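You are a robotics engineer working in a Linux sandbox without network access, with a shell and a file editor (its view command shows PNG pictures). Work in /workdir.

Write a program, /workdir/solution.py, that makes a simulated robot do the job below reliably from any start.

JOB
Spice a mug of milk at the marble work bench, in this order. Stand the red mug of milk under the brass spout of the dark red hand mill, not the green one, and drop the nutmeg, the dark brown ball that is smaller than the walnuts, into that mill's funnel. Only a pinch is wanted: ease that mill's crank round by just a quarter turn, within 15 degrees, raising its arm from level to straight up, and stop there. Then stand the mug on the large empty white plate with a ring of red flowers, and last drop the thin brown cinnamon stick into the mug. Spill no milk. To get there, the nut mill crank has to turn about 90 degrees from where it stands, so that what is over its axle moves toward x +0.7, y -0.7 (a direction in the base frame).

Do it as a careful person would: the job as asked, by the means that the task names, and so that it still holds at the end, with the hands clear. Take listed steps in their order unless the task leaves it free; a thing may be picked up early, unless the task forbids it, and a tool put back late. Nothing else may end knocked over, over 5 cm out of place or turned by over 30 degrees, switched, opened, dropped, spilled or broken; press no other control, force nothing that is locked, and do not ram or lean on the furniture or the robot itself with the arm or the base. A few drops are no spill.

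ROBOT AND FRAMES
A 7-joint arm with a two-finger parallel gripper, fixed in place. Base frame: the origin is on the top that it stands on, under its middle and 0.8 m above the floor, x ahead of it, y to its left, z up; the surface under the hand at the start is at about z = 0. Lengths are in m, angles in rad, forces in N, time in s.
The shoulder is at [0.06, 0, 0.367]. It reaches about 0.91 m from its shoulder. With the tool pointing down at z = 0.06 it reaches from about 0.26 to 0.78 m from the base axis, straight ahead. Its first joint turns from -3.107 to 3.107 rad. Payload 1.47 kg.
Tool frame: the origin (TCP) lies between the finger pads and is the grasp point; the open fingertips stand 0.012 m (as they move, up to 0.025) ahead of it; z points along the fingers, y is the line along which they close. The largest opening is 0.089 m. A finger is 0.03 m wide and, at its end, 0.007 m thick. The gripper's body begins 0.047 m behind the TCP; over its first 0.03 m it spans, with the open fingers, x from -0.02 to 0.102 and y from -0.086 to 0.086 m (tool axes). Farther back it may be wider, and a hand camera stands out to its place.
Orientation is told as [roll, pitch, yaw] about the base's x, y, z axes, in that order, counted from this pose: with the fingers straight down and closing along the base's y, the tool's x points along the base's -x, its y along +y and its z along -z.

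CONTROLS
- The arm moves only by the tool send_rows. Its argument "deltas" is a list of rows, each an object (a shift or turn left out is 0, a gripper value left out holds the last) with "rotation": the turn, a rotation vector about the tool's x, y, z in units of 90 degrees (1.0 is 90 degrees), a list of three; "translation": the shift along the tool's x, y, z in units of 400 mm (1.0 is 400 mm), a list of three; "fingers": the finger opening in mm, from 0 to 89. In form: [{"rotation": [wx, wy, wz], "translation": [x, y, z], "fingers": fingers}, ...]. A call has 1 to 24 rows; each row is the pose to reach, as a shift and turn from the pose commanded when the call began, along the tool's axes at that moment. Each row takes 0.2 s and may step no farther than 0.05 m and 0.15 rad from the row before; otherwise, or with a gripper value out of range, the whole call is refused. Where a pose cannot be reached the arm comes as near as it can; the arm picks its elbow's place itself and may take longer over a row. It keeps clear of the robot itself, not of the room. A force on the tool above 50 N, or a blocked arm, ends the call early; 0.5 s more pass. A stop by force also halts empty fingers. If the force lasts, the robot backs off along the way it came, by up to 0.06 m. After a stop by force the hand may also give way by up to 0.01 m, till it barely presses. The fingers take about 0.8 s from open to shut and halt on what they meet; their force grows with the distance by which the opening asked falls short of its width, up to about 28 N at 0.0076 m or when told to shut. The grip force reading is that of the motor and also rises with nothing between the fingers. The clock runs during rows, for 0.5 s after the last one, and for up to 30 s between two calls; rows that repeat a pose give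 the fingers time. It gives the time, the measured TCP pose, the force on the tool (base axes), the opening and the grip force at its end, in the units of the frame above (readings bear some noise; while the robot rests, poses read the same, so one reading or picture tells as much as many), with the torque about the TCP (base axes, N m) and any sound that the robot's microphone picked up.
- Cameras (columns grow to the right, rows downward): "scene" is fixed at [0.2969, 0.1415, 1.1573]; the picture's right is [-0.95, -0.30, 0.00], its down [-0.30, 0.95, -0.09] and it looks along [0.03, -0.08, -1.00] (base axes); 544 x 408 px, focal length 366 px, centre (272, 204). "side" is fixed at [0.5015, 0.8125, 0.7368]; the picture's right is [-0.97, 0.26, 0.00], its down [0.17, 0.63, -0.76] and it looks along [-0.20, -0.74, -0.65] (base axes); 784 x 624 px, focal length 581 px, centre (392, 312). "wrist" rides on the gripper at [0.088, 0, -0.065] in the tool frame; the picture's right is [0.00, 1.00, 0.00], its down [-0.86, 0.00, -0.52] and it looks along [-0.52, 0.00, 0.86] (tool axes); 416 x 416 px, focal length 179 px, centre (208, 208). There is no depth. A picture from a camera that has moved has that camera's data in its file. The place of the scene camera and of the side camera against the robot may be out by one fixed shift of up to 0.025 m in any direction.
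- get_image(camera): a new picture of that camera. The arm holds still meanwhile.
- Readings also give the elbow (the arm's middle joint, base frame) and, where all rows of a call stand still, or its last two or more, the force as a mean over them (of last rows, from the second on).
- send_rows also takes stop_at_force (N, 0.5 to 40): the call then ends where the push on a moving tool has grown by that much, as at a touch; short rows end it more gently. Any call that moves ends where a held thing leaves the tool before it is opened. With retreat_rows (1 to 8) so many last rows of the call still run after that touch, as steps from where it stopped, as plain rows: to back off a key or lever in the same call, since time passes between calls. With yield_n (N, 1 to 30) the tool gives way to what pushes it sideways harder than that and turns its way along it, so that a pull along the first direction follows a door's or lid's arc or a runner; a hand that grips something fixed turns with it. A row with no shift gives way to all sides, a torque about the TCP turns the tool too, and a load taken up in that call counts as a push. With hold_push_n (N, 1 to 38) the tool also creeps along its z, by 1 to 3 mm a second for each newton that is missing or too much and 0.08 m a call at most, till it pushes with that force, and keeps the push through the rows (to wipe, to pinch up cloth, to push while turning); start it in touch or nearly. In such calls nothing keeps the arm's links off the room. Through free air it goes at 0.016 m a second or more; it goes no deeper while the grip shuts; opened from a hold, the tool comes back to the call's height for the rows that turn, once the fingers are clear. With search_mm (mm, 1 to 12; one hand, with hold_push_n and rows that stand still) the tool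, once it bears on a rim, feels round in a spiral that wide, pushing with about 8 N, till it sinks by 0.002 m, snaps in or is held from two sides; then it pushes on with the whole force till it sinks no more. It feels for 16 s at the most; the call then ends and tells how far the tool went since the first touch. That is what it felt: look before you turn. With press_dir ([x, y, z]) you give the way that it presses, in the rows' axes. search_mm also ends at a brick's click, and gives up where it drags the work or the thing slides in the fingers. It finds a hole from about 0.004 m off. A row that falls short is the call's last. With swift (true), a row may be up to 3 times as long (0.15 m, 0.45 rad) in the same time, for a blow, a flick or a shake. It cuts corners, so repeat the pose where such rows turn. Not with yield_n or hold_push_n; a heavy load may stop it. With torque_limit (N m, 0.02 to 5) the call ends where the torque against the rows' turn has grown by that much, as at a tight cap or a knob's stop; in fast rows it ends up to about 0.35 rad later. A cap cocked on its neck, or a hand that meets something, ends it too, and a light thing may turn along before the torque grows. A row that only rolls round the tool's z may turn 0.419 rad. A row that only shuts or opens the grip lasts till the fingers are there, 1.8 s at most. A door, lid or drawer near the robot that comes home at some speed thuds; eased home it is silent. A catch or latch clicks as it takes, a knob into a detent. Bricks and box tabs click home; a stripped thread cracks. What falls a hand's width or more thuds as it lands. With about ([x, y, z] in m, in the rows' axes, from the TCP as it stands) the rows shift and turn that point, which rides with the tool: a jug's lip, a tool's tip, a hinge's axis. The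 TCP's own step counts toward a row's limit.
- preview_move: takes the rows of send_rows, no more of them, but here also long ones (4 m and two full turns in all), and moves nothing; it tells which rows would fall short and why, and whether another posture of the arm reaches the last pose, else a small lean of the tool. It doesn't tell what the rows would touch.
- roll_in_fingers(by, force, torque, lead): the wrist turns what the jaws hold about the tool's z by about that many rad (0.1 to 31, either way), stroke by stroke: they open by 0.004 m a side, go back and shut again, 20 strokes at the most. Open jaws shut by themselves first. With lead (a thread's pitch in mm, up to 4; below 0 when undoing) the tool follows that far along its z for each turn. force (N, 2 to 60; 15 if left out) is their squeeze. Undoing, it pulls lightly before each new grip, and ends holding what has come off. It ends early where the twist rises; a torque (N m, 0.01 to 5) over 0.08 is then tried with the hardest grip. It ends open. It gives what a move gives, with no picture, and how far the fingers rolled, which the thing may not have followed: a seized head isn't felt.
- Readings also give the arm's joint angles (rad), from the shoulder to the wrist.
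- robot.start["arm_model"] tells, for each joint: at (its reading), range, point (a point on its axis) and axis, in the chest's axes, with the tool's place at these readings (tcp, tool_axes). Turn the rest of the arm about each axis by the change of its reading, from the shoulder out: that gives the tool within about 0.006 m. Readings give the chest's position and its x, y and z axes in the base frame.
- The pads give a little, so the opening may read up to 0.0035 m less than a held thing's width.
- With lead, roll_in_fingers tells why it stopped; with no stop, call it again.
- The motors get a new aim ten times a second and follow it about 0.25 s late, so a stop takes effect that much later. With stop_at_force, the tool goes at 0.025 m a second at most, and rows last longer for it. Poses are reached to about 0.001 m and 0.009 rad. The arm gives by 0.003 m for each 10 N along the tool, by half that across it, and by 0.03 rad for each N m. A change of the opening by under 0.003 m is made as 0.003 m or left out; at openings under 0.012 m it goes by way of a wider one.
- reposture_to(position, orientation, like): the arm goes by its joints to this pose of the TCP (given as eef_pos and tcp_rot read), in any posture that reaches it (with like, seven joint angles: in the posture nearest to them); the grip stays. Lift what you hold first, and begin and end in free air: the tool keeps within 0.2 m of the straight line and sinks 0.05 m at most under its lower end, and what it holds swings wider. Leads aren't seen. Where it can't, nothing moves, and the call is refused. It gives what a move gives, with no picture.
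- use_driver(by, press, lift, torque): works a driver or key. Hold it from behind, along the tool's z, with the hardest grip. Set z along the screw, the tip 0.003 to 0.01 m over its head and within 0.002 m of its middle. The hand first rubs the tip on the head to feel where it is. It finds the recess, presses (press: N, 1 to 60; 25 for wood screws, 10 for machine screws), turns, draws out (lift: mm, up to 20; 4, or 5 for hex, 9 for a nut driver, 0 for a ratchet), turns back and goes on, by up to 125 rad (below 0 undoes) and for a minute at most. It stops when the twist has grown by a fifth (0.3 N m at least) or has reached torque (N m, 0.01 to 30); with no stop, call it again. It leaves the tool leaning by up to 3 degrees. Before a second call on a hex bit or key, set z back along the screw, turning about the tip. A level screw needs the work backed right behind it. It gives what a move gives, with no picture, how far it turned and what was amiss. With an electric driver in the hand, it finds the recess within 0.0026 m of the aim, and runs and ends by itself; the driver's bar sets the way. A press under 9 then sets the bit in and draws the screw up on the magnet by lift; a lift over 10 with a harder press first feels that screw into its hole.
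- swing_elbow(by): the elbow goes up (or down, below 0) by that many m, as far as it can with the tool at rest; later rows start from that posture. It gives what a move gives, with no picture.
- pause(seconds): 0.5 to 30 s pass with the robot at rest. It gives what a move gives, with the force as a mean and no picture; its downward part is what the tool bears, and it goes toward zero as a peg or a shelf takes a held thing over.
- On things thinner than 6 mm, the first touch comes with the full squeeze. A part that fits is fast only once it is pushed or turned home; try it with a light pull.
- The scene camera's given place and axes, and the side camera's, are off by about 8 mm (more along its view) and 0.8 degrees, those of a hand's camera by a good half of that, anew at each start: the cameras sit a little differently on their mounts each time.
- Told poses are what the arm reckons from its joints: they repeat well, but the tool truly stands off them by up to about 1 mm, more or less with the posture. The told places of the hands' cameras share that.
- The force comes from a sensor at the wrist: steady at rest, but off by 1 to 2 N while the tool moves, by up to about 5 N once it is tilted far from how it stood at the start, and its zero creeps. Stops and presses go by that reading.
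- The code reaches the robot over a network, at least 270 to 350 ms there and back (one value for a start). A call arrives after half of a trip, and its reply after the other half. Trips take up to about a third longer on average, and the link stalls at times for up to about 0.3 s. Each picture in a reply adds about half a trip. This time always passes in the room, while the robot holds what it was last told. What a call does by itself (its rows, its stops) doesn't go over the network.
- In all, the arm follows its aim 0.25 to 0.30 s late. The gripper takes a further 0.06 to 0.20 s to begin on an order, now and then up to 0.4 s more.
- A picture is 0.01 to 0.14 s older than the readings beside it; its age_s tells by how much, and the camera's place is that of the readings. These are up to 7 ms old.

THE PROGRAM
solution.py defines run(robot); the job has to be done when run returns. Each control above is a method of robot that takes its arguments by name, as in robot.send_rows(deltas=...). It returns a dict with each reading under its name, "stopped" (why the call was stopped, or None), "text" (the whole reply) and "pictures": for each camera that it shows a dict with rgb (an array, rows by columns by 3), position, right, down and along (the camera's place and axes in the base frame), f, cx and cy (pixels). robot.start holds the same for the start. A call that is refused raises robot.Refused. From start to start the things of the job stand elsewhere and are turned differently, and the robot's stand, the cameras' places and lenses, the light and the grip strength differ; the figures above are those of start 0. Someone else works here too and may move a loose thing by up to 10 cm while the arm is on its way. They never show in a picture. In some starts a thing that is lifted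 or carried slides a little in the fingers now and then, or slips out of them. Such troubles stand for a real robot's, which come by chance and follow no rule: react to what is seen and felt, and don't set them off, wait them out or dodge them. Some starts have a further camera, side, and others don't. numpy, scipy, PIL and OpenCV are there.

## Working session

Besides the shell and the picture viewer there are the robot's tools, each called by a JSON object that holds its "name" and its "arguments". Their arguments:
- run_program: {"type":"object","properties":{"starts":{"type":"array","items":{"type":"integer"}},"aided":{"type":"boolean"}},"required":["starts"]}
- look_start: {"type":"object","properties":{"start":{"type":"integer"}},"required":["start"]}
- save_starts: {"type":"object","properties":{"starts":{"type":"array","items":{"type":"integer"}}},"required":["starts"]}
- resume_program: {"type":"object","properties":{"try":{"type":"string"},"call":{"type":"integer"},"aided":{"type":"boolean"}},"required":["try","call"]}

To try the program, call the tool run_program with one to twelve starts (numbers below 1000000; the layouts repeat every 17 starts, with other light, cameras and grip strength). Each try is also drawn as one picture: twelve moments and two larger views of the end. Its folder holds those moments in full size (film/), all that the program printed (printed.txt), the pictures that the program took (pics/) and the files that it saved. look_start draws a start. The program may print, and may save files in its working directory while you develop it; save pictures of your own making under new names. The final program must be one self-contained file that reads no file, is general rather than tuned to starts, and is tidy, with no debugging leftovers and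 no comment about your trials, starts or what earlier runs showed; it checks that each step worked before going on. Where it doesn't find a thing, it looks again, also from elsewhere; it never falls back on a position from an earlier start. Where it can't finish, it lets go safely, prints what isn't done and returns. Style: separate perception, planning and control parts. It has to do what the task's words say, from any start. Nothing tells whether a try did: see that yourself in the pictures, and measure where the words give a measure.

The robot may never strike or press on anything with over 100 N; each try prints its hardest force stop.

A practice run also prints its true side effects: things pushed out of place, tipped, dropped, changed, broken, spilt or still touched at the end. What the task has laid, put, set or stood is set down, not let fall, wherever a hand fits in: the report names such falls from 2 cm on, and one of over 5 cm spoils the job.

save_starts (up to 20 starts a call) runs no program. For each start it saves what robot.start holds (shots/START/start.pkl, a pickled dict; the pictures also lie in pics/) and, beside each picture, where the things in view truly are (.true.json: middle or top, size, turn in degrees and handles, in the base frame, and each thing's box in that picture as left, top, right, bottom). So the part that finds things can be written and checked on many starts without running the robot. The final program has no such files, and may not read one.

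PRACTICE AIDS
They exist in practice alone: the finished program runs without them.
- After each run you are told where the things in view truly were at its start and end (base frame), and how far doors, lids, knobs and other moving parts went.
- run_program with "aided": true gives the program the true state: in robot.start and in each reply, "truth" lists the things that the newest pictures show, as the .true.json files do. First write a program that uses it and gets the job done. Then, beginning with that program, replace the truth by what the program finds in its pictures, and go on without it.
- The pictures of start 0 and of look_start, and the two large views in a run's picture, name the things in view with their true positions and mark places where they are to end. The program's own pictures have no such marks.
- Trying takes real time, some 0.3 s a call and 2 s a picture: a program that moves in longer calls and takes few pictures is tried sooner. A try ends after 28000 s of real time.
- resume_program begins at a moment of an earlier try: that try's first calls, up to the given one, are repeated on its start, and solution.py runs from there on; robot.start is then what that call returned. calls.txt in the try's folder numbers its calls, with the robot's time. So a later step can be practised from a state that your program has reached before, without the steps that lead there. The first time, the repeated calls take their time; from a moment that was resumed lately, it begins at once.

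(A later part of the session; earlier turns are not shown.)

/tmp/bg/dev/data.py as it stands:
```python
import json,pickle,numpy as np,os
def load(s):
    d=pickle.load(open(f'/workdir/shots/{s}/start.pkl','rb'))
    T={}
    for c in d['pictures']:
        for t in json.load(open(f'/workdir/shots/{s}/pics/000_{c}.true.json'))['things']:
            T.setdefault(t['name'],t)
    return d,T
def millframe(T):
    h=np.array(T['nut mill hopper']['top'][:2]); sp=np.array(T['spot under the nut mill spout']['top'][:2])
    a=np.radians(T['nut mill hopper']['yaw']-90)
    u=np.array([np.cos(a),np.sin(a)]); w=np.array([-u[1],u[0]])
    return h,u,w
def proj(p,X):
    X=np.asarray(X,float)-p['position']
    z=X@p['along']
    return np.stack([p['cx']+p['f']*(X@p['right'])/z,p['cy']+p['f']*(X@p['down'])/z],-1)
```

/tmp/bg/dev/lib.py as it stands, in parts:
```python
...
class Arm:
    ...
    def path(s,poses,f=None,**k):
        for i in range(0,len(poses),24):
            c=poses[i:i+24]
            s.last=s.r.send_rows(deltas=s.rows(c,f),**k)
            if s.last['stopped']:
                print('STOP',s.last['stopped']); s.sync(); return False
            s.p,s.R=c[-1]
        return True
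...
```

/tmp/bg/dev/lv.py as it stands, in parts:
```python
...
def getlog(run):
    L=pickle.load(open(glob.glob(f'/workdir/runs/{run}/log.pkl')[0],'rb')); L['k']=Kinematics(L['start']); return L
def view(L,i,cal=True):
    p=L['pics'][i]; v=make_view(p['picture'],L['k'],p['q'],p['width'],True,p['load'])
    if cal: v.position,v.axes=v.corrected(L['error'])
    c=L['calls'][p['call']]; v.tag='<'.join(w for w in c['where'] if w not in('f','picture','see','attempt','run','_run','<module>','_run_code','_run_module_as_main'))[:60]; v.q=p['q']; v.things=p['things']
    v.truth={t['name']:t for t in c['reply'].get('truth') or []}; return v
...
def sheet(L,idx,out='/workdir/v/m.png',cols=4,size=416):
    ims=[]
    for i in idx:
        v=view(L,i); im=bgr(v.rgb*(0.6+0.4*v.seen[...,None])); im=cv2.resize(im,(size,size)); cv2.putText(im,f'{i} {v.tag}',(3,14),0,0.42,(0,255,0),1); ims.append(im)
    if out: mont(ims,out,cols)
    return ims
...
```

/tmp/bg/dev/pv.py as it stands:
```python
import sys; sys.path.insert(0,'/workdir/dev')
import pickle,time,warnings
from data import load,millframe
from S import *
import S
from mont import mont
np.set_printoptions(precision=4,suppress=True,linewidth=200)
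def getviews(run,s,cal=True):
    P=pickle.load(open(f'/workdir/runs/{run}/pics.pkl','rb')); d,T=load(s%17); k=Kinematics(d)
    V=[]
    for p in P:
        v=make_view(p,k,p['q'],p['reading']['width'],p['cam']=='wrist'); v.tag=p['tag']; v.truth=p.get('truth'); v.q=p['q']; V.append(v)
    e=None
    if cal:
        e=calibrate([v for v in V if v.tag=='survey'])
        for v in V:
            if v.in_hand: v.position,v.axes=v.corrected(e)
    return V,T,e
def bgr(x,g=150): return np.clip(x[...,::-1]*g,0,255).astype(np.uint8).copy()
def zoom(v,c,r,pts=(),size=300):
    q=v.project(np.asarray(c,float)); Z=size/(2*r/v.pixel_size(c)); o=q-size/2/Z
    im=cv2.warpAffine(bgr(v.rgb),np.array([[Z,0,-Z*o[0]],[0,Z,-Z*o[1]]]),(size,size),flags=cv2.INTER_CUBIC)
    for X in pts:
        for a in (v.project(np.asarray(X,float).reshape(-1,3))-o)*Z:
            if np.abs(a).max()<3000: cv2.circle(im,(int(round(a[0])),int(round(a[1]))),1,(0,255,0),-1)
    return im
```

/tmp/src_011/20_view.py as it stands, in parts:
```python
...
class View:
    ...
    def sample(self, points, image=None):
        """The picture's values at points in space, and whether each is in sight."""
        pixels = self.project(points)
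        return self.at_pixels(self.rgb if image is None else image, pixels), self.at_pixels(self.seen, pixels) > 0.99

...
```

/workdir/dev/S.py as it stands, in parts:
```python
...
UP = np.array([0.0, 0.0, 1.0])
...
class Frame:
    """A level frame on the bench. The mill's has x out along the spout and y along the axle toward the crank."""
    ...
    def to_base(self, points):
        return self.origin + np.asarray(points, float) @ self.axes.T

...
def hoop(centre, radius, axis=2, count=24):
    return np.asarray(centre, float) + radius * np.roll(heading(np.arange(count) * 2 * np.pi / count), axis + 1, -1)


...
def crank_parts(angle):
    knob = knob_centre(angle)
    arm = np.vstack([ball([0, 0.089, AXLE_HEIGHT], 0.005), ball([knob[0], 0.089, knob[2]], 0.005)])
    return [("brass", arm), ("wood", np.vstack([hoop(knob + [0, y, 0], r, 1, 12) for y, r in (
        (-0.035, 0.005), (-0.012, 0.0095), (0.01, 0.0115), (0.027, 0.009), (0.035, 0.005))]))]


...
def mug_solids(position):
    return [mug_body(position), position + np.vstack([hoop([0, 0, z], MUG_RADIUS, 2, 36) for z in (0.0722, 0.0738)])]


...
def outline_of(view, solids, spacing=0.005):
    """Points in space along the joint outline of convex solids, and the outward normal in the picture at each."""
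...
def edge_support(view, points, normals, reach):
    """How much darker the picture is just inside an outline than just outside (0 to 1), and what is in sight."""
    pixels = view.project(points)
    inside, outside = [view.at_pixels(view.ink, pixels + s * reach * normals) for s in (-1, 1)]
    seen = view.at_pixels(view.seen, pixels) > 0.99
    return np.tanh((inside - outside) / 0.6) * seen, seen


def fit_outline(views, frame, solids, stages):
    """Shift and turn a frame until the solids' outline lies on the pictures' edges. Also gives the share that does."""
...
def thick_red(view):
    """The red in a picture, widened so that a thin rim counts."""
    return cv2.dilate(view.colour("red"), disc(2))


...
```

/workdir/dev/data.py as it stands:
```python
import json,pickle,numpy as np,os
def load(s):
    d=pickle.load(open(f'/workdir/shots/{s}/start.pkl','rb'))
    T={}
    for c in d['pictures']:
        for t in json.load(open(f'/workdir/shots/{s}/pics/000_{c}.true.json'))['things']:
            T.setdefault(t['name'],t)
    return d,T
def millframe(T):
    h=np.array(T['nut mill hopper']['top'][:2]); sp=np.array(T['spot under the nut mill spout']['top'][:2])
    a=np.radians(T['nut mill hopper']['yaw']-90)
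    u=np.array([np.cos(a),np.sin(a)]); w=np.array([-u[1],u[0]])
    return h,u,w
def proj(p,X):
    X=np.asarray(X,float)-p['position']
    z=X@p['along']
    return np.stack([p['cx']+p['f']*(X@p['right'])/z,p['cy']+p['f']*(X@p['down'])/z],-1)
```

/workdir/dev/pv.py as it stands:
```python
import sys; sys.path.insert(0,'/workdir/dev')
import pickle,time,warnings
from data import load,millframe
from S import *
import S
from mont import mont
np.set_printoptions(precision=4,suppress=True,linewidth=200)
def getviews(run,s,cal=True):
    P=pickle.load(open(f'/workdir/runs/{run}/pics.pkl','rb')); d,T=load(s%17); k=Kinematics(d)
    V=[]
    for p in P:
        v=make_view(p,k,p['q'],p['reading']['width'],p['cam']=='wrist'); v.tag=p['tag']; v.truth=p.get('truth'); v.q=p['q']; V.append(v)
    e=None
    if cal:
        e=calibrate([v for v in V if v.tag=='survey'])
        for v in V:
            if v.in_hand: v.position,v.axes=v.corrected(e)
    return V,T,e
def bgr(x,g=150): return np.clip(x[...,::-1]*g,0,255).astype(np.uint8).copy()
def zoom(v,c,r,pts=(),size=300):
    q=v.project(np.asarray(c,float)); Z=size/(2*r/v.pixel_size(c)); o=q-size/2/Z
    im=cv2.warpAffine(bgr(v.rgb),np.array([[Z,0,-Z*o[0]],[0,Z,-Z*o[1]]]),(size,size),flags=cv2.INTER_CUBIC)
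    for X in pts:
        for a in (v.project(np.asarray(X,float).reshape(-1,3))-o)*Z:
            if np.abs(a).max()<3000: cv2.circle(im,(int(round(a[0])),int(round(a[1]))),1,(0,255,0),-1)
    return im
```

```bash
cd /workdir; cat src/24_find.py src/26_eyes.py
```

```text
# ---------------------------------------------------------------- perception: the things of the job

Thing = namedtuple("Thing", "position yaw")

MUG_RADIUS, MUG_HEIGHT, HANDLE_REACH = 0.040, 0.075, 0.071
PLATE_RADIUS, PLATE_FLOOR, PLATE_HEIGHT = 0.095, 0.006, 0.022
SPOUT, FUNNEL_RIM, FUNNEL_FLOOR = np.array([0.105, 0.0, 0.0]), 0.275, 0.23
AXLE_HEIGHT, CRANK_RADIUS, KNOB_SIDE = 0.19, 0.085, 0.132
Small = namedtuple("Small", "name length width hue")  # hue runs from red (0) to yellow (1)
NUTMEG, CINNAMON, SMALL_MISFIT = Small("nutmeg", 0.024, 0.018, 0.505), Small("cinnamon stick", 0.070, 0.011, 0.345), 3.8
LOOSE = ("mug", "plate", NUTMEG, CINNAMON)


def hoop(centre, radius, axis=2, count=24):
    return np.asarray(centre, float) + radius * np.roll(heading(np.arange(count) * 2 * np.pi / count), axis + 1, -1)


def ball(centre, radius):
    return np.vstack([hoop(centre, radius, axis, 12) for axis in range(3)])


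def knob_centre(angle):
    """The middle of the crank's wooden knob in the mill's frame; angle 0 is level, toward the spout."""
    return np.stack([CRANK_RADIUS * np.cos(angle), KNOB_SIDE + 0 * angle, AXLE_HEIGHT + CRANK_RADIUS * np.sin(angle)], -1)


def crank_parts(angle):
    knob = knob_centre(angle)
    arm = np.vstack([ball([0, 0.089, AXLE_HEIGHT], 0.005), ball([knob[0], 0.089, knob[2]], 0.005)])
    return [("brass", arm), ("wood", np.vstack([hoop(knob + [0, y, 0], r, 1, 12) for y, r in (
        (-0.035, 0.005), (-0.012, 0.0095), (0.01, 0.0115), (0.027, 0.009), (0.035, 0.005))]))]


def mill_parts():
    """The red mill without its crank, as convex parts: (material, corner points in the mill's frame)."""
    return [
        ("red", np.array(list(itertools.product((-0.075, 0.039), (-0.057, 0.057), (0.0, 0.011))))),
        ("red", np.vstack([hoop([0, 0, 0.02], 0.021), hoop([0, 0, 0.17], 0.018)])),
        ("red", np.vstack([hoop([0, y, AXLE_HEIGHT], 0.034, 1) for y in (-0.046, 0.046)])),
        ("copper", np.vstack([hoop([0, 0, 0.222], 0.026), hoop([0, 0, FUNNEL_RIM], 0.05)])),
        ("brass", np.vstack([ball([0.03, 0, 0.172], 0.014), ball([0.098, 0, 0.146], 0.014)])),
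        ("brass", np.vstack([ball([0.098, 0, 0.146], 0.014), hoop([0.105, 0, 0.124], 0.013)])),
        ("brass", np.vstack([hoop([0, y, AXLE_HEIGHT], 0.013, 1) for y in (0.046, 0.075)])),
    ]


def mug_body(position):
    return position + np.vstack([hoop([0, 0, 0.001], 0.034, 2, 36), hoop([0, 0, 0.071], 0.0385, 2, 36)])


def mug_solids(position):
    return [mug_body(position), position + np.vstack([hoop([0, 0, z], MUG_RADIUS, 2, 36) for z in (0.0722, 0.0738)])]


def hull_of(view, points):
    """Indices of the points on the outline, anticlockwise, and all the points' pixels."""
    pixels = view.project(points).astype(np.float32)
    return cv2.convexHull(pixels, returnPoints=False)[:, 0], pixels


def covered(pixels, outline, margin):
    side = np.roll(outline, -1, 0) - outline
    side = side / (np.linalg.norm(side, axis=1, keepdims=True) + 1e-6)
    offset = pixels[..., None, :] - outline
    return (side[:, 0] * offset[..., 1] - side[:, 1] * offset[..., 0] > -margin).all(-1)


def outline_of(view, solids, spacing=0.005):
    """Points in space along the joint outline of convex solids, and the outward normal in the picture at each."""
    hulls, points, normals = [hull_of(view, s) for s in solids], [np.zeros((0, 3))], [np.zeros((0, 2))]
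    for k, (solid, (order, pixels)) in enumerate(zip(solids, hulls)):
        if pixels.min() <= -1e3:
            continue
        corners = solid[np.append(order, order[0])]
        way = np.append(0, np.cumsum(np.linalg.norm(np.diff(corners, axis=0), axis=1)))
        line = np.column_stack([np.interp(np.arange(0, way[-1], spacing), way, c) for c in corners.T])
        drawn = view.project(line)
        along = np.roll(drawn, -1, 0) - np.roll(drawn, 1, 0)
        free = np.ones(len(line), bool)
        for j, (other_order, other) in enumerate(hulls):
            if j != k:
                free &= ~covered(drawn, other[other_order], 0.2)
        points.append(line[free])
        normals.append((along[:, ::-1] * [1, -1] / (np.linalg.norm(along, axis=1, keepdims=True) + 1e-9))[free])
    return np.vstack(points), np.vstack(normals)


def edge_support(view, points, normals, reach):
    """How much darker the picture is just inside an outline than just outside (0 to 1), and what is in sight."""
    pixels = view.project(points)
    inside, outside = [view.at_pixels(view.ink, pixels + s * reach * normals) for s in (-1, 1)]
    seen = view.at_pixels(view.seen, pixels) > 0.99
    return np.tanh((inside - outside) / 0.6) * seen, seen


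def fit_outline(views, frame, solids, stages):
    """Shift and turn a frame until the solids' outline lies on the pictures' edges. Also gives the share that does."""
    for shift, swing in stages:
        steps = np.linspace(-1, 1, 9)
        trials = np.array(list(itertools.product(shift * steps, shift * steps, swing * steps if swing else [0.0])))
        score, hits, total = 0, 0, 0
        for view in views:
            points, normals = outline_of(view, [frame.to_base(s) for s in solids])
            if len(points):
                moved = (points - frame.origin) @ np.swapaxes(turn(2, trials[:, 2]), 1, 2) + frame.origin
                reach = max(0.8, 0.25 * shift / view.pixel_size(frame.origin))
                support, seen = edge_support(view, moved + trials[:, None] * [1, 1, 0], normals, reach)
                score, hits, total = score + support.sum(1), hits + (support > 0.15).sum(1), total + seen.sum(1)
        if np.min(total) < 20:
            return frame, 0.0
        best = np.argmax(score)
        frame = Frame(frame.origin[:2] + trials[best, :2], frame.yaw + trials[best, 2])
    return frame, hits[best] / total[best]


def mosaic(views, grid, height, image_of, slope=1.6):
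    """The mean of the views' maps, laid flat at a height, and how many views see each cell."""
    total, count = np.zeros(grid.shape, np.float32), np.zeros(grid.shape, np.float32)
    for view in views:
        values, seen = view.sample(grid.points + height * UP, image_of(view))
        seen &= steep_enough(view, grid.points + height * UP, slope)
        total, count = total + values * seen, count + seen
    return total / np.maximum(count, 1), count


def ring_mean(values, count, cell, inner, outer, sector=None):
    """The mean of a map over a ring (or over one quarter of it) round every cell, and the share that was seen."""
    x, y = cell * np.mgrid[(slice(-int(outer / cell) - 1, int(outer / cell) + 2),) * 2]
    kernel = np.clip(np.minimum(np.hypot(x, y) - inner, outer - np.hypot(x, y)) / cell + 0.5, 0, 1)
    if sector is not None:
        kernel = kernel * (np.abs(wrap(np.arctan2(y, x) - sector * np.pi / 2)) <= np.pi / 4)
    seen = (count > 0).astype(np.float32)
    total, share = [cv2.filter2D(m, -1, kernel / kernel.sum(), borderType=cv2.BORDER_CONSTANT) for m in (values * seen, seen)]
    return total / np.maximum(share, 0.3), share


def peaks(score, grid, floor, apart, most):
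    score, found = score.copy(), []
    while len(found) < most and score.max() > floor:
        found.append(grid.point(np.unravel_index(score.argmax(), score.shape)))
        score[grid.near(found[-1], apart)] = floor
    return found


def around(point, reach, cell):
    return Grid(Frame(point, 0.0), (-reach, -reach), (reach, reach), cell)


def mill_likeness(view, colours, frame, slack):
    """How well the mill's colours match a picture, allowing for a camera that is `slack` off; None if unseen."""
    parts = [(name, frame.to_base(points)) for name, points in mill_parts() + crank_parts(0.0)]
    parts.sort(key=lambda part: -np.linalg.norm(part[1].mean(0) - view.position))
    corners = view.project(np.vstack([p for _, p in parts]))
    if corners.min() <= -1e3:
        return None
    scale, names = min(1.0, view.pixel_size(frame.origin) / 0.004), list(colours)
    pad = int(slack / view.pixel_size(frame.origin + AXLE_HEIGHT * UP) * scale) + 1
    low = corners.min(0)
    size = np.minimum(np.ceil((corners.max(0) - low) * scale).astype(int) + 1, 400)
    labels = np.zeros(size[::-1], np.uint8)
    for name, points in parts:
        order, pixels = hull_of(view, points)
        cv2.fillConvexPoly(labels, np.int32((pixels[order] - low) * scale * 8), names.index(name) + 1, shift=3)
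    window = np.array([[scale, 0, pad - scale * low[0]], [0, scale, pad - scale * low[1]]])
    crop = lambda image: cv2.warpAffine(image, window, tuple(int(n) for n in size + 2 * pad))
    seen, match, weight = crop(view.seen), 0, 0
    for k, name in enumerate(names):
        mask = np.float32((labels == k + 1) * (0.5 if name == "wood" else 1.0) / max(12, np.sum(labels == k + 1)))
        match = match + cv2.matchTemplate(crop(colours[name]) * seen, mask, cv2.TM_CCORR)
        weight = weight + cv2.matchTemplate(seen, mask, cv2.TM_CCORR)
    best = np.unravel_index(np.argmax(match - 0.3 * weight), match.shape)
    return match[best], weight[best]


def spot_mill(views):
    """The red mill's rough frame, from pictures whose cameras may be a few centimetres off."""
    colours = [{name: v.colour(name) for name in ("red", "copper", "brass", "wood")} for v in views]
    grid, votes = around(np.zeros(3), 1.0, 0.01), []
    for view, maps in zip(views, colours):
        funnel, body = [mosaic([view], grid, z, lambda _: blurred(maps[name], 1.5), 4)[0] for name, z in (("copper", 0.25), ("red", 0.12))]
        votes.append(blurred(funnel, 2) * (0.3 + np.minimum(blurred(body, 5), 0.2) * 3.5))

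    def likeness(frame, slack):
        found = [mill_likeness(v, c, frame, 0.01 if v.in_hand else slack) for v, c in zip(views, colours)]
        match, weight = np.sum([f for f in found if f] + [(0, 1.0)], 0)
        return match / weight

    spots = peaks(np.sum(votes, 0) * ~grid.near(np.zeros(3), 0.25), grid, 0.15, 0.04, 10)
    frames = [Frame(p, yaw) for p in spots for yaw in np.arange(16) * np.pi / 8]
    frames = sorted(frames, key=lambda f: -likeness(f, 0.04))[:3]
    for step, slack in ((0.02, 0.035), (0.01, 0.03), (0.01, 0.025), (0.005, 0.02)):
        moves = np.vstack([np.zeros(3), np.eye(3), -np.eye(3)]) * [step, step, 9 * step]
        frames = [max((Frame(f.origin[:2] + m[:2], f.yaw + m[2]) for m in moves), key=lambda g: likeness(g, slack)) for f in frames]
    best = max(frames, key=lambda f: likeness(f, 0.02), default=None)
    return best if best and likeness(best, 0.025) > 0.3 else None


def fit_mill(views, frame):
    solids = [points for _, points in mill_parts() + crank_parts(0.0)]
    views = [v for v in views if np.linalg.norm(v.position - frame.origin) < 0.75]
    frame, share = fit_outline(views, frame, solids, ((0.03, 0.2), (0.012, 0.08), (0.005, 0.03), (0.002, 0.012)))
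    return frame if share > 0.5 else None


def crank_angle(views, mill):
    """The angle at which the crank's arm and knob show best, or None."""
    angles, scores = np.radians(np.arange(-60, 150, 2)), []
    for angle in angles:
        solids, total, count = [mill.to_base(p) for _, p in crank_parts(angle)], 0, 0
        for view in views:
            points, normals = outline_of(view, solids, 0.004)
            if len(points):
                support, seen = edge_support(view, points, normals, 1.0)
                total, count = total + support.sum(), count + seen.sum()
        scores.append(total / (count + 20))
    return angles[np.argmax(scores)] if max(scores) > 0.2 else None


def thick_red(view):
    """The red in a picture, widened so that a thin rim counts."""
    return cv2.dilate(view.colour("red"), disc(2))


def fit_mug(views, position):
    """The mug's foot, by the outline of its body and rim, from a guess that is good to a centimetre."""
    frame, share = fit_outline(views, Frame(position, 0.0), mug_solids(position[2] * UP), ((0.012, 0), (0.004, 0), (0.0012, 0)))
    found = frame.origin + position[2] * UP
    wall = [v.sample(found + hoop([0, 0, 0.07], 0.038), thick_red(v)) for v in views]
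    red = sum(r[s].sum() for r, s in wall) / max(1, sum(s.sum() for _, s in wall))
    return found if share > 0.6 and red > 0.4 else None


def mug_sag(view, foot):
    """How far the held mug has slid down from where its foot should be. The red tells its edge from its shadow's."""
    sags, reach, red, scores = np.arange(-0.006, 0.045, 0.002), 0.003 / view.pixel_size(foot), view.colour("red"), []
    for sag in sags:
        points, normals = outline_of(view, mug_solids(foot - sag * UP))
        support, seen = edge_support(view, points, normals, reach)
        inside, outside = [view.at_pixels(red, view.project(points) + s * reach * normals) for s in (-1, 1)]
        scores.append(np.sum(support + 0.8 * seen * (inside - outside)))
    return sags[np.argmax(scores - 20 * np.abs(sags))]


def mug_handle(views, position):
    """The direction of the black handle: a dark streak that stands out from the rim."""
    angles, score = np.radians(np.arange(0, 360, 2)), 0
    out, across = heading(angles)[:, None], heading(angles + np.pi / 2)[:, None]
    curve = np.array([[0.047, 0.062], [0.054, 0.062], [0.061, 0.058], [0.066, 0.050], [0.066, 0.038], [0.060, 0.026]])
    points = position + out * curve[:, :1] + curve[:, 1:] * UP
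    for view in views:
        order, pixels = hull_of(view, mug_body(position))
        (middle, seen), (left, _), (right, _) = [view.sample(points + s * 0.009 * across, view.dark) for s in (0, 1, -1)]
        seen &= ~covered(view.project(points), pixels[order], 0.002 / view.pixel_size(position))
        score = score + np.sum(seen * np.clip(middle - np.maximum(left, right), 0, 0.8), 1)
    return angles[np.argmax(score)] if np.max(score) > 0.8 else None


def quarters(values, count, cell, inner, outer):
    """The means of a map over the four quarters of a ring round every cell, the lowest first."""
    return np.sort([ring_mean(values, count, cell, inner, outer, k)[0] for k in range(4)], 0)


def find_mug(views, grid, floor=0.0):
    """The mug by its red wall round the white milk."""
    red, count = mosaic(views, grid, floor + 0.07, thick_red)
    rim, beyond = quarters(red, count, grid.cell, 0.034, 0.040), quarters(red, count, grid.cell, 0.046, 0.06)
    milk = ring_mean(red, count, grid.cell, 0, 0.015)[0]
    for guess in peaks(rim.mean(0) + rim[1] - beyond[:3].mean(0) - 0.4 * milk, grid, 0.15, 0.015, 5):
        close = [v for v in views if steep_enough(v, guess, 1.6)]
        position = fit_mug(close, guess + floor * UP)
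        if position is not None:
            return Thing(position, mug_handle(close, position))
    return None


def find_plate(views, grid):
    """The plate by its ring of red flowers round a white well, in which the mug may stand."""
    red, count = mosaic(views, grid, 0.017, lambda v: ramp(v.rosy - np.maximum(v.golden, 0), 0.03, 0.3), 3.0)
    pale = mosaic(views, grid, 0.012, lambda v: ramp(v.ink, 0.8, 0.3), 3.0)[0]
    flowers, share = quarters(red, count, grid.cell, 0.068, 0.081), ring_mean(red, count, grid.cell, 0.068, 0.081)[1]
    inside, outside = [quarters(red, count, grid.cell, *radii) for radii in ((0.056, 0.064), (0.095, 0.103))]
    score = np.minimum(flowers[:3].mean(0), 2 * flowers[1]) - inside[:3].mean(0) - outside.mean(0)
    score *= (quarters(pale, count, grid.cell, 0.05, 0.064)[2] > 0.5) & (share > 0.5)
    found = peaks(blurred(score, 0.8), grid, 0.08, 0.1, 1)
    return Thing(found[0], 0.0) if found else None


def blob_misfit(kind, blob, maps, grid):
    """How unlike a kind of small thing a patch of the maps is (in standard deviations), and its long direction."""
    warm, golden, dark, seen = maps
    spread, axes = np.linalg.eigh(np.cov(grid.frame.axes[:2, :2] @ np.argwhere(blob).T * grid.cell))
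    width, length = 4 * np.sqrt(np.maximum(spread, 1e-9))
    away, peak = ndimage.distance_transform_edt(~blob) * grid.cell, np.percentile(warm[blob], 85)
    core, halo = blob & (warm > 0.7 * peak), (away > 0.004) & (away < 0.014)
    faults = [np.log(length / (0.9 * kind.length)) / 0.14, np.log(width / (0.9 * kind.width)) / 0.14,
              (golden[core].mean() / warm[core].mean() - kind.hue) / 0.035,
              min(dark[core].mean() - np.median(dark[halo]) - 0.45, 0) / 0.08,
              min(blob.sum() * grid.cell ** 2 / (np.pi / 4 * width * length) - 0.99, 0) / 0.03,
              min(peak - 0.36, 0) / 0.04, min(np.mean(warm[halo] > 0.4 * peak) / 0.12, 2),
              np.mean(~seen[halo & (away < 0.008)]) / 0.08]
    return np.linalg.norm(faults), np.arctan2(axes[1, 1], axes[0, 1])


def find_small(views, grid, kind, floor=0.0):
    """All solid, dark brown things of the kind's size, shape and hue, with their misfits."""
    level, pad, found = floor + kind.width / 2, int(0.014 / grid.cell), []
    (warm, count), (golden, _), (dark, _), (ink, _) = [mosaic(views, grid, level, image) for image in (
        lambda v: np.clip(v.rosy + v.golden, 0, 1), lambda v: v.golden, lambda v: v.dark, lambda v: v.ink)]
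    for patches in ((warm > 0.13) & (ink > 0.25), (warm > 0.25) & (dark > 0.2)):
        labels = ndimage.label(patches)[0]
        for label, box in enumerate(ndimage.find_objects(labels), 1):
            box = tuple(slice(s.start - pad, s.stop + pad) for s in box)
            if any(s.start < 0 or s.stop > size for s, size in zip(box, grid.shape)):
                continue
            blob = labels[box] == label
            blob &= warm[box] > 0.45 * np.percentile(warm[box][blob], 85)
            if 0.3 < blob.sum() * grid.cell ** 2 / (kind.length * kind.width) < 1.6:
                misfit, yaw = blob_misfit(kind, blob, (warm[box], golden[box], dark[box], count[box] > 0), grid)
                found.append((misfit, Thing(grid.points[box][blob].mean(0) + level * UP, yaw)))
    return [(misfit, thing) for misfit, thing in found if misfit < SMALL_MISFIT]


def funnel_filled(before, after, mill):
    """Whether a patch as large as the nutmeg has changed on the funnel's floor between two like views."""
    grid, level = around(mill.origin, 0.04, 0.001), (FUNNEL_FLOOR + NUTMEG.width / 2) * UP
    (first, first_seen), (second, second_seen) = [v.sample(grid.points + level) for v in (before, after)]
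    change, floor = np.log((second + 0.05) / (first + 0.05)), grid.near(mill.origin, 0.03) & first_seen & second_seen
    if not floor.any():
        return False
    change = np.linalg.norm(blurred(change - np.median(change[floor], 0), 1), axis=-1)
    return cv2.erode(change * floor, disc(3)).max() > 0.15
class Eyes:
    """Turns the robot's pictures into views and finds the things of the job in them."""

    def __init__(self, start, kinematics):
        self.kinematics, self.error = kinematics, np.zeros(6)
        q, pictures = np.array(start["joint angles"]), start["pictures"]
        self.first = [make_view(p, kinematics, q, start["width"], name == "wrist") for name, p in pictures.items()]
        position, axes = kinematics.pose(q)
        self.camera = (pictures["wrist"]["position"] - position) @ axes, np.array(pictures["wrist"]["along"]) @ axes

    def view(self, picture, q, opening, load):
        view = make_view(picture, self.kinematics, q, opening, True, load)
        view.position, view.axes = view.corrected(self.error)
        return view

    def calibrate(self, views):
        error = calibrate(views)
        if error is not None:
            self.error = error
            for view in views:
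                view.position, view.axes = view.corrected(error)
        return error is not None

    @staticmethod
    def find(name, views, centre, reach, floor=0.0):
        """The thing within reach of a centre, or None."""
        if name == "mug":
            return find_mug(views, around(centre, reach + 0.06, 0.003), floor)
        if name == "plate":
            return find_plate(views, around(centre, reach + 0.11, 0.003))
        found = find_small(views, around(centre, reach + 0.05, 0.001 if reach < 0.2 else 0.0015), name, floor)
        return min(found, key=lambda f: f[0] + 5 * np.linalg.norm(f[1].position - centre))[1] if found else None

    @staticmethod
    def mug_shift(view, position):
        """How far off its expected place the mug stands, as seen from close by; None if it isn't there."""
        found = fit_mug([view], position)
        return found - position if found is not None and np.linalg.norm(found - position) < 0.009 else None
```

```bash
cd /workdir; export OMP_NUM_THREADS=1 OPENBLAS_NUM_THREADS=1; cat > /tmp/a.py <<'E'
import sys; sys.path.insert(0,'/workdir/dev')
from lv import *
L=getlog('011_start40')
idx={p['call']:i for i,p in enumerate(L['pics'])}
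print(L['mill'],L['error'])
for i,p in enumerate(L['pics']):
    if p['call']>160 and 'mug' in p['things']: print(p['call'],p['things']['mug'], view(L,i).tag) if i%3==0 else 0
sel=[idx[c] for c in (75,77,151,154,156,164,166,169,172,174,186,189)]
sheet(L,sel)
E
python3 /tmp/a.py; python3 dev/lv.py 011_start40 200 290 | cut -c1-150 | grep -v PIC | tail -32
```

```text
(array([0.649, 0.157, 0.   ]), 3.9249908169872416) [-0.006 -0.002  0.007 -0.003 -0.001 -0.003]
164 (array([0.572, 0.08 , 0.   ]), np.float64(4.122779483510021)) read_crank<turn_crank
172 (array([0.572, 0.08 , 0.   ]), np.float64(4.122779483510021)) look_at<locate<known<mug_with_handle<take_mug<mug_to_plate
179 (array([0.572, 0.08 , 0.   ]), np.float64(4.122779483510021)) look_at<locate<known<mug_with_handle<take_mug<mug_to_plate
186 (array([0.57 , 0.082, 0.   ]), np.float64(4.122779483510021)) take_mug<mug_to_plate
195 (array([0.574, 0.079, 0.   ]), np.float64(4.122779483510021)) look_at<locate<known<mug_with_handle<take_mug<mug_to_plate
204 (array([0.574, 0.079, 0.   ]), np.float64(4.122779483510021)) look_at<locate<known<mug_to_plate
212 (array([0.575, 0.078, 0.   ]), np.float64(4.122779483510021)) take_mug<mug_to_plate
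221 (array([0.574, 0.08 , 0.   ]), np.float64(4.122779483510021)) look_at<locate<known<mug_with_handle<take_mug<mug_to_plate
231 (array([0.574, 0.079, 0.   ]), np.float64(4.122779483510021)) look_at<locate<known<mug_to_plate
240 (array([0.574, 0.08 , 0.   ]), np.float64(4.122779483510021)) take_mug<mug_to_plate
248 (array([0.574, 0.079, 0.   ]), np.float64(4.122779483510021)) look_at<locate<known<mug_with_handle<take_mug<mug_to_plate
257 (array([0.574, 0.079, 0.   ]), np.float64(4.122779483510021)) look_at<locate<known<mug_to_plate
266 (array([0.572, 0.08 , 0.   ]), np.float64(4.122779483510021)) carry<bring_mug<mug_to_plate
272 (array([0.572, 0.08 , 0.   ]), np.float64(4.122779483510021)) carry<bring_mug<mug_to_plate
278 (array([0.572, 0.08 , 0.   ]), np.float64(4.122779483510021)) carry<bring_mug<mug_to_plate
284 (array([0.572, 0.08 , 0.   ]), np.float64(4.122779483510021)) carry<bring_mug<mug_to_plate
290 (array([0.572, 0.08 , 0.   ]), np.float64(4.122779483510021)) carry<bring_mug<mug_to_plate
296 (array([0.572, 0.08 , 0.   ]), np.float64(4.122779483510021)) carry<bring_mug<mug_to_plate
301 (array([0.572, 0.08 , 0.   ]), np.float64(4.122779483510021)) carry<bring_mug<mug_to_plate
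309 (array([ 0.17 , -0.183,  0.006]), np.float64(5.60210189701383)) look_at<locate<known<pick<cinnamon_to_mug
320 (array([ 0.17 , -0.183,  0.006]), np.float64(5.60210189701383)) look_at<locate<cinnamon_to_mug
329 (array([ 0.17 , -0.183,  0.006]), np.float64(5.60210189701383)) mug_to_plate<check_end
236 look_at<locate<known<mug_with_handle<take_mu t470 p[0.573 0.002 0.155] w88.9 g0 F[ 0.1 -0.1  0. ] q[ 0.7   0.56 -0.82  2.01  0.75  0.89  1.  ] dq0
238 take_mug<mug_to_plate t473 p[0.545 0.019 0.164] w88.9 g0 F[-1.3  0.1  0.2] q[ 0.26  0.37 -0.5   2.26  1.35  0.96  0.74] dq0.03 
239 take_mug<mug_to_plate t474 p[0.545 0.018 0.124] w88.9 g0 F[-1.5  0.1  0.5] q[ 0.26  0.49 -0.51  2.23  1.46  0.98  0.63] dq0.01 
241 look_at<locate<known<mug_with_handle<take_mu t476 p[0.544 0.018 0.163] w88.9 g0 F[-1.3  0.3  0.3] q[ 0.29  0.37 -0.54  2.26  1.36  0.97  0.73] dq0
242 look_at<locate<known<mug_with_handle<take_mu t478 p[0.574 0.002 0.155] w88.9 g0 F[-0.4 -0.1  0.4] q[ 0.51  0.48 -0.59  2.02  0.59  0.81  1.11] dq0
244 take_mug<mug_to_plate t482 p[0.54  0.019 0.124] w88.9 g0 F[-1.6  0.4  0.4] q[ 0.63  0.6  -0.88  2.29  1.66  1.13  0.65] dq0.02 
246 look_at<locate<known<mug_with_handle<take_mu t484 p[0.541 0.02  0.164] w88.9 g0 F[-1.2  0.2  0. ] q[ 0.66  0.45 -0.91  2.31  1.53  1.06  0.74] dq0
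247 look_at<locate<known<mug_with_handle<take_mu t486 p[0.573 0.001 0.155] w88.9 g0 F[0.  0.2 0.4] q[ 0.73  0.59 -0.86  2.    0.79  0.91  0.98] dq0.03
249 take_mug<mug_to_plate t489 p[0.545 0.017 0.164] w88.9 g0 F[-1.2  0.   0.3] q[ 0.59  0.48 -0.87  2.25  1.46  1.12  0.71] dq0.05 
250 take_mug<mug_to_plate t490 p[0.545 0.017 0.123] w88.9 g0 F[-1.2  0.3  0.5] q[ 0.58  0.63 -0.86  2.23  1.58  1.18  0.63] dq0.01 
252 move<follow<recover t494 p[ 0.521 -0.034  0.181] w88.9 g0 F[-1.2  0.2  0.3] 
253 grip<recover t495 p[ 0.521 -0.034  0.181] w88.9 g0 F[-1.1  0.2  0.2] 
254 look_at<locate<known<mug_to_plate t498 p[ 0.171 -0.191  0.173] w88.9 g0 F[-0.3  0.   0.6] q[ 0.9   0.65 -1.88  2.72  0.61  1.19  2.62] dq0.05 
256 look_at<locate<known<mug_to_plate t501 p[0.505 0.04  0.155] w88.9 g0 F[-0.3 -0.2 -0.1] q[ 1.25  0.43 -1.14  2.4   0.88  0.58  2.04] dq0.02 
258 take_mug<mug_to_plate t506 p[0.538 0.021 0.124] w88.9 g0 F[-1.   0.3  0.3] q[ 0.53  0.52 -0.76  2.3   1.61  1.04  0.64] dq0.05 
260 move<follow<take_mug<mug_to_plate t508 p[0.546 0.04  0.101] w88.9 g0 F[-1.5  0.1  0.1] 
261 feel<take_mug<mug_to_plate t513 p[0.568 0.076 0.056] w88.9 g0 F[-1.1  0.2  0.5] 
262 grip<take_mug<mug_to_plate t515 p[0.568 0.075 0.057] w78.7 g28 F[-1.2  0.1  0.9] 
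263 move<carry<bring_mug<mug_to_plate t518 p[0.562 0.064 0.071] w78.7 g27 F[-1.2  0.8 -1.8] 
265 move<carry<bring_mug<mug_to_plate t520 p[0.548 0.04  0.07 ] w78.7 g28 F[-1.   0.4 -2. ] 
267 move<carry<bring_mug<mug_to_plate t522 p[0.536 0.019 0.071] w78.7 g27 F[-1.3  0.6 -2. ] 
269 move<carry<bring_mug<mug_to_plate t524 p[0.536 0.018 0.098] w78.7 g27 F[-1.3  0.4 -1.8] 
271 move<carry<bring_mug<mug_to_plate t526 p[ 0.522 -0.01   0.098] w78.7 g28 F[-1.5  0.5 -2. ] 
273 move<carry<bring_mug<mug_to_plate t529 p[ 0.505 -0.038  0.098] w78.7 g28 F[-1.4  0.2 -1.7] 
275 move<carry<bring_mug<mug_to_plate t531 p[ 0.487 -0.064  0.097] w78.7 g28 F[-1.   0.3 -1.9] 
277 move<carry<bring_mug<mug_to_plate t533 p[ 0.466 -0.089  0.098] w78.7 g28 F[-1.5  0.1 -1.9] 
279 move<carry<bring_mug<mug_to_plate t536 p[ 0.444 -0.111  0.099] w78.7 g27 F[-1.2 -0.1 -2.1] 
281 move<carry<bring_mug<mug_to_plate t538 p[ 0.42  -0.133  0.098] w78.7 g28 F[-0.9  0.  -1.9] 
283 move<carry<bring_mug<mug_to_plate t540 p[ 0.393 -0.152  0.098] w78.7 g28 F[-1.   0.7 -1.6] 
285 move<carry<bring_mug<mug_to_plate t542 p[ 0.366 -0.168  0.099] w78.7 g28 F[-0.9  0.4 -1.6] 
287 move<carry<bring_mug<mug_to_plate t545 p[ 0.335 -0.18   0.098] w78.7 g28 F[-0.5  0.2 -1.9] 
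289 move<carry<bring_mug<mug_to_plate t547 p[ 0.305 -0.192  0.098] w77.9 g27 F[-0.5  0.2 -1.8] 
```

View /workdir/v/m.png

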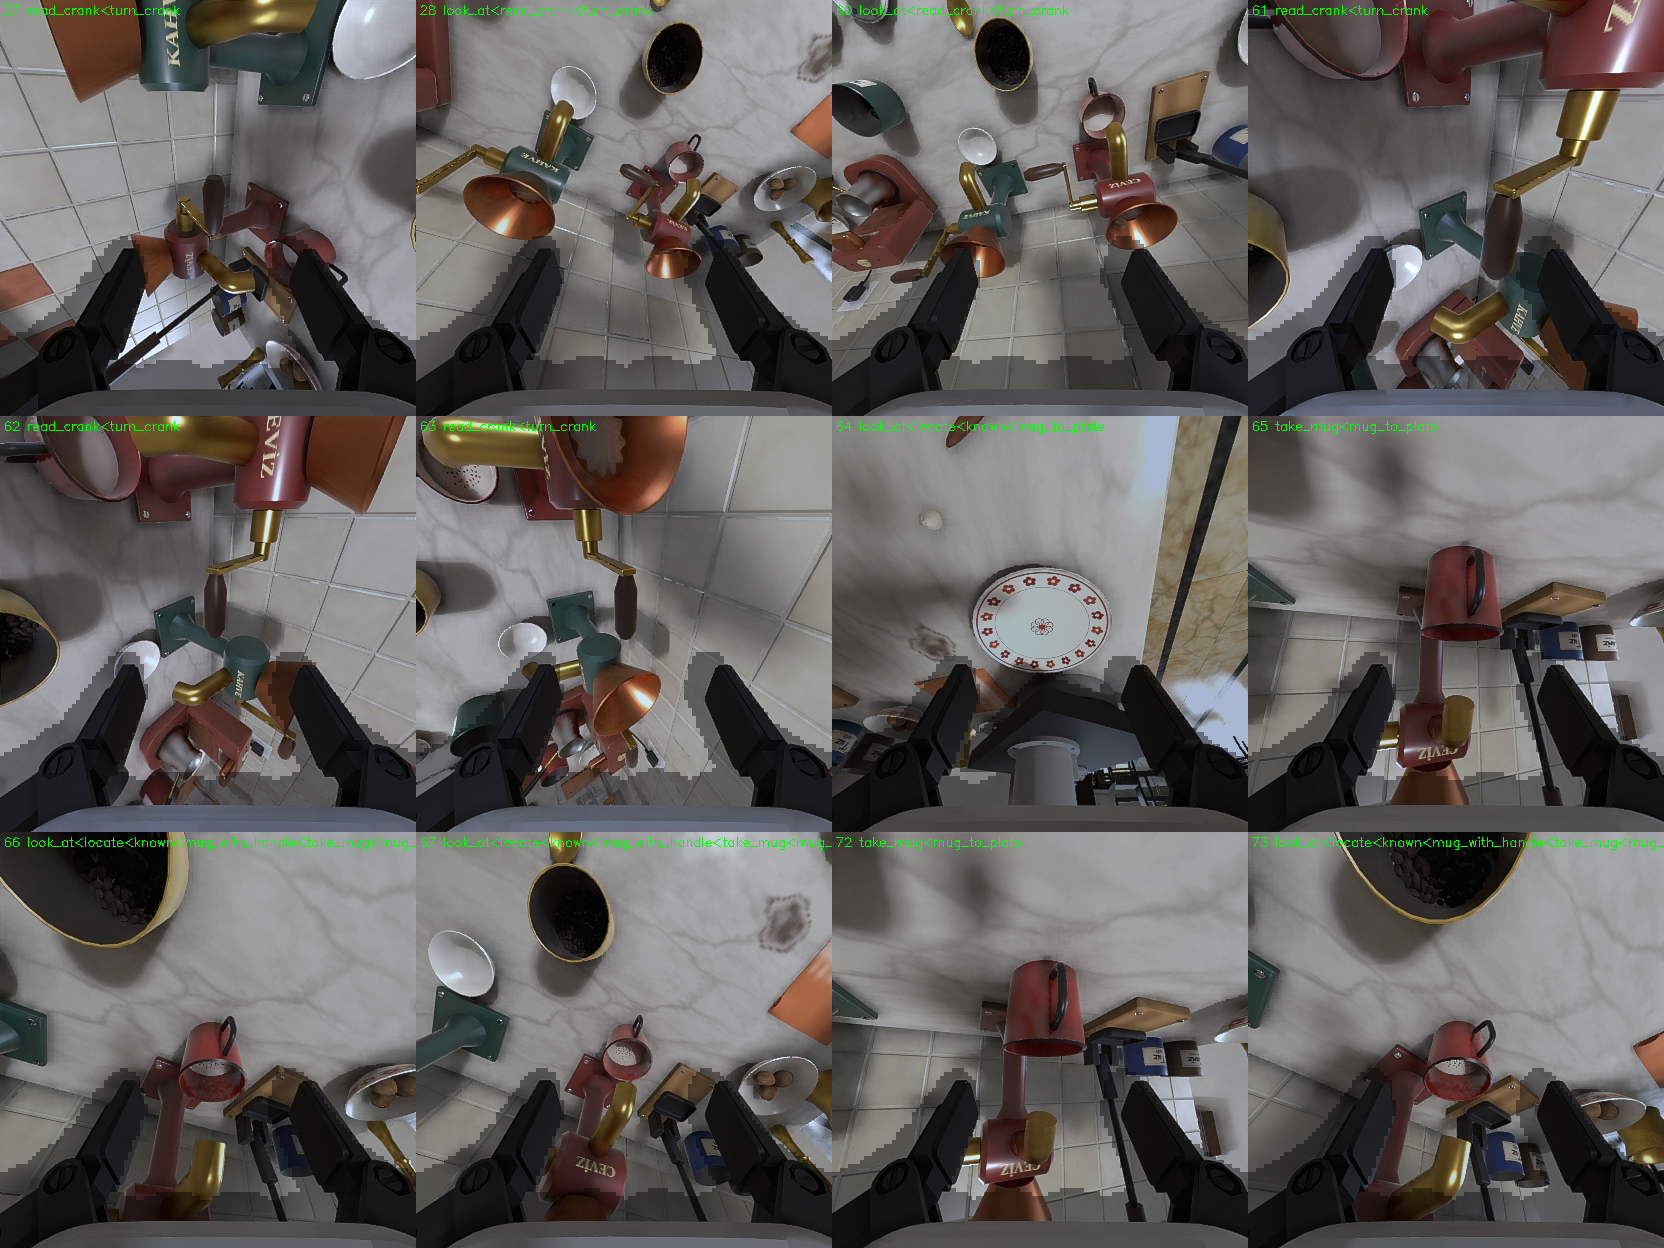

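```bash
cd /workdir; export OMP_NUM_THREADS=1 OPENBLAS_NUM_THREADS=1; cat src/20_view.py | sed -n 1,110p; cat > /tmp/a.py <<'E'
import sys; sys.path.insert(0,'/workdir/dev')
from lv import *
L=getlog('011_start40')
mill=Frame(L['mill'][0][:2],L['mill'][1])
for i,p in enumerate(L['pics']):
    v=view(L,i)
    if v.tag.startswith('take_mug'):
        position=v.things['mug'][0]
        frame, share = fit_outline([v], Frame(position, 0.0), mug_solids(position[2] * UP), ((0.012, 0), (0.004, 0), (0.0012, 0)))
        found = frame.origin + position[2] * UP
        wall = [w.sample(found + hoop([0, 0, 0.07], 0.038), thick_red(w)) for w in [v]]
        red = sum(r[s].sum() for r, s in wall) / max(1, sum(s.sum() for _, s in wall))
        print(i,position,found,round(share,2),round(red,2))
    if 'read_crank' in v.tag and (i<31 or i>58):
        angles, scores = np.radians(np.arange(-60, 150, 2)), []
        for angle in angles:
            solids=[mill.to_base(p) for _, p in crank_parts(angle)]
            points, normals = outline_of(v, solids, 0.004)
            support, seen = edge_support(v, points, normals, 1.0)
            scores.append(support.sum()/(seen.sum()+20))
        print(i,'crank',np.degrees(angles[np.argmax(scores)]),max(scores))
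E
python3 /tmp/a.py
```

```text
# ---------------------------------------------------------------- perception: pictures

def ramp(x, low, high):
    return np.clip((x - low) / (high - low), 0, 1)


class View:
    """One picture with its camera's place; what the robot itself hides is marked as unseen."""

    def __init__(self, picture, robot_spheres, in_hand):
        self.in_hand = in_hand
        self.told = np.array(picture["position"], float), Rotation.from_matrix(
            np.column_stack([picture["right"], picture["down"], picture["along"]])).as_matrix()
        self.position, self.axes = self.told
        self.f, self.centre = picture["f"], np.array([picture["cx"], picture["cy"]]) - 0.5
        self.raw = np.ascontiguousarray(picture["rgb"][..., :3])
        self.seen = self._past_robot(robot_spheres)
        self.rgb = self._balanced()
        r, g, b = np.moveaxis(np.log(self.rgb + 0.1), -1, 0)
        self.rosy, self.golden = r - g, g - b
        self.ink, self.dark = -np.minimum(g, b), -np.maximum(r, g)

    def colour(self, name):
        """How much each pixel looks like a material, from 0 to 1."""
        rosy, golden = self.rosy, self.golden
        return {"red": lambda: ramp(rosy, 0.12, 0.35) * ramp(rosy - 2 * golden, 0.0, 0.2),
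                "copper": lambda: ramp(rosy, 0.3, 0.5) * ramp(golden, 0.1, 0.25),
                "brass": lambda: ramp(golden, 0.15, 0.35) * ramp(golden - rosy, -0.05, 0.1),
                "wood": lambda: ramp(rosy + golden, 0.08, 0.25) * ramp(self.dark, 0.2, 0.5)}[name]()

    def corrected(self, error):
        position, axes = self.told
        return position + axes @ error[:3], axes @ Rotation.from_rotvec(error[3:]).as_matrix()

    def rays(self, pixels, axes=None):
        flat = np.concatenate([(pixels - self.centre) / self.f, np.ones(pixels.shape[:-1] + (1,))], -1)
        return flat / np.linalg.norm(flat, axis=-1, keepdims=True) @ (self.axes if axes is None else axes).T

    def project(self, points):
        local = (points - self.position) @ self.axes
        return np.where(local[..., 2:] > 0.01, self.centre + self.f * local[..., :2] / np.maximum(local[..., 2:], 0.01), -1e3)

    def at_pixels(self, image, pixels):
        grid = pixels.reshape(-1, pixels.shape[-2], 2).astype(np.float32)
        return cv2.remap(image, grid, None, cv2.INTER_LINEAR).reshape(pixels.shape[:-1] + image.shape[2:])

    def sample(self, points, image=None):
        """The picture's values at points in space, and whether each is in sight."""
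        pixels = self.project(points)
        return self.at_pixels(self.rgb if image is None else image, pixels), self.at_pixels(self.seen, pixels) > 0.99

    def pixel_size(self, point):
        return np.linalg.norm(point - self.position) / self.f

    def _past_robot(self, spheres):
        height, width = self.raw.shape[:2]
        rays = self.rays(np.dstack(np.meshgrid(np.arange(0, width, 4) + 1.5, np.arange(0, height, 4) + 1.5)))
        offset, radius = spheres[:, :3] - self.position, spheres[:, 3] + (0.005 if self.in_hand else 0.015)
        apart = np.linalg.norm(offset, axis=1)
        tangent = np.where(apart > radius + 0.012, np.sqrt(np.maximum(apart ** 2 - radius ** 2, 0)), np.inf)
        hidden = (rays @ offset.T > tangent).any(-1)
        ends = np.stack([(c - self.position) / (rays + 1e-9) for c in (STAND_LOW - 0.006, STAND_HIGH + 0.006)])
        hidden |= ends.max(0).min(-1) > np.maximum(ends.min(0).max(-1), 0)
        return cv2.resize((~hidden).astype(np.float32), (width, height), interpolation=cv2.INTER_NEAREST)

    def _balanced(self):
        """The picture scaled so that the pale, almost colourless marble reads about (1, 1, 1)."""
        rgb = self.raw.astype(np.float32) + 4
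        some = rgb[::3, ::3][self.seen[::3, ::3] > 0]
        if len(some) < 100:
            return rgb / 150
        some = some[some.min(1) >= np.percentile(some.min(1), 40)]
        tint = np.log(some[:, [0, 2]] / some[:, [1]])
        mode = np.median(tint, 0)
        for reach in (0.1, 0.06, 0.04, 0.03):
            near = np.linalg.norm(tint - mode, axis=1)
            near = near <= max(reach, np.percentile(near, 10))
            mode = np.median(tint[near], 0)
        return rgb / np.median(some[near], 0)


def match_features(views):
    """Pairs of pixels that show the same spot in two views: (first, second, pixels in each)."""
    sift, found, pairs = cv2.SIFT_create(1500, contrastThreshold=0.008, enable_precise_upscale=True), [], []
    for view in views:
        grey = np.clip(160 * view.rgb.mean(2), 0, 255).astype(np.uint8)
        keys, codes = sift.detectAndCompute(grey, cv2.erode(view.seen, np.ones((7, 7))).astype(np.uint8))
        found.append((np.array([k.pt for k in keys]), codes))
    for i, j in itertools.combinations(range(len(views)), 2):
        (first, first_codes), (second, second_codes) = found[i], found[j]
        if min(len(first), len(second)) < 10:
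            continue
        spots = [on_table(v.position, v.rays(p)) for v, p in ((views[i], first), (views[j], second))]
        near = (cdist(*spots) < 0.06).astype(np.uint8)
        best = [m[0] for m in cv2.BFMatcher().knnMatch(first_codes, second_codes, 2, near)
                if len(m) == 2 and m[0].distance < min(0.7 * m[1].distance, 260)]
        if best:
            pairs.append((i, j, first[[m.queryIdx for m in best]], second[[m.trainIdx for m in best]]))
    return pairs


def on_table(origin, rays, height=0.0):
    return origin + rays * (height - origin[2]) / np.minimum(rays[..., 2:], -0.05)


def calibrate(views):
    """How the hand camera sits off its told place (shift and turn in its own axes), from spots seen twice.

    Two rays to one spot have to meet, and for spots in the marble they have to meet at z = 0.
    """
7 [ 0.409 -0.079  0.   ] [ 0.407 -0.082  0.   ] 0.78 0.96
23 crank 0.0 0.06573116665794736
24 crank 0.0 0.21822646626254968
25 crank 0.0 0.07019807724725632
26 crank 0.0 0.218256297864412
27 crank 0.0 0.06508499327160064
28 crank 0.0 0.2083210359539902
30 crank 0.0 0.08909593309674944
59 crank 0.0 0.19371429242585836
60 crank -50.0 0.3288241748152108
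61 crank 0.0 0.20999514046361892
62 crank 2.0 0.28290790622517215
63 crank 86.0 0.25797727552510924
65 [0.572 0.08  0.   ] [0.579 0.091 0.   ] 0.63 0.99
72 [0.57  0.082 0.   ] [0.579 0.091 0.   ] 0.61 0.98
74 [0.574 0.079 0.   ] [0.579 0.09  0.   ] 0.62 0.99
76 [0.574 0.079 0.   ] [0.579 0.09  0.   ] 0.62 0.99
79 [0.576 0.079 0.   ] [0.579 0.09  0.   ] 0.58 0.99
81 [0.575 0.078 0.   ] [0.58  0.091 0.   ] 0.57 0.99
83 [0.574 0.08  0.   ] [0.579 0.09  0.   ] 0.62 0.99
85 [0.574 0.079 0.   ] [0.579 0.09  0.   ] 0.61 0.99
88 [0.573 0.08  0.   ] [0.58 0.09 0.  ] 0.59 0.98
90 [0.574 0.08  0.   ] [0.579 0.091 0.   ] 0.63 0.99
92 [0.574 0.079 0.   ] [0.579 0.09  0.   ] 0.56 0.98
94 [0.574 0.079 0.   ] [0.58  0.091 0.   ] 0.61 0.98
97 [0.572 0.08  0.   ] [0.57 0.08 0.  ] 0.71 0.92
```

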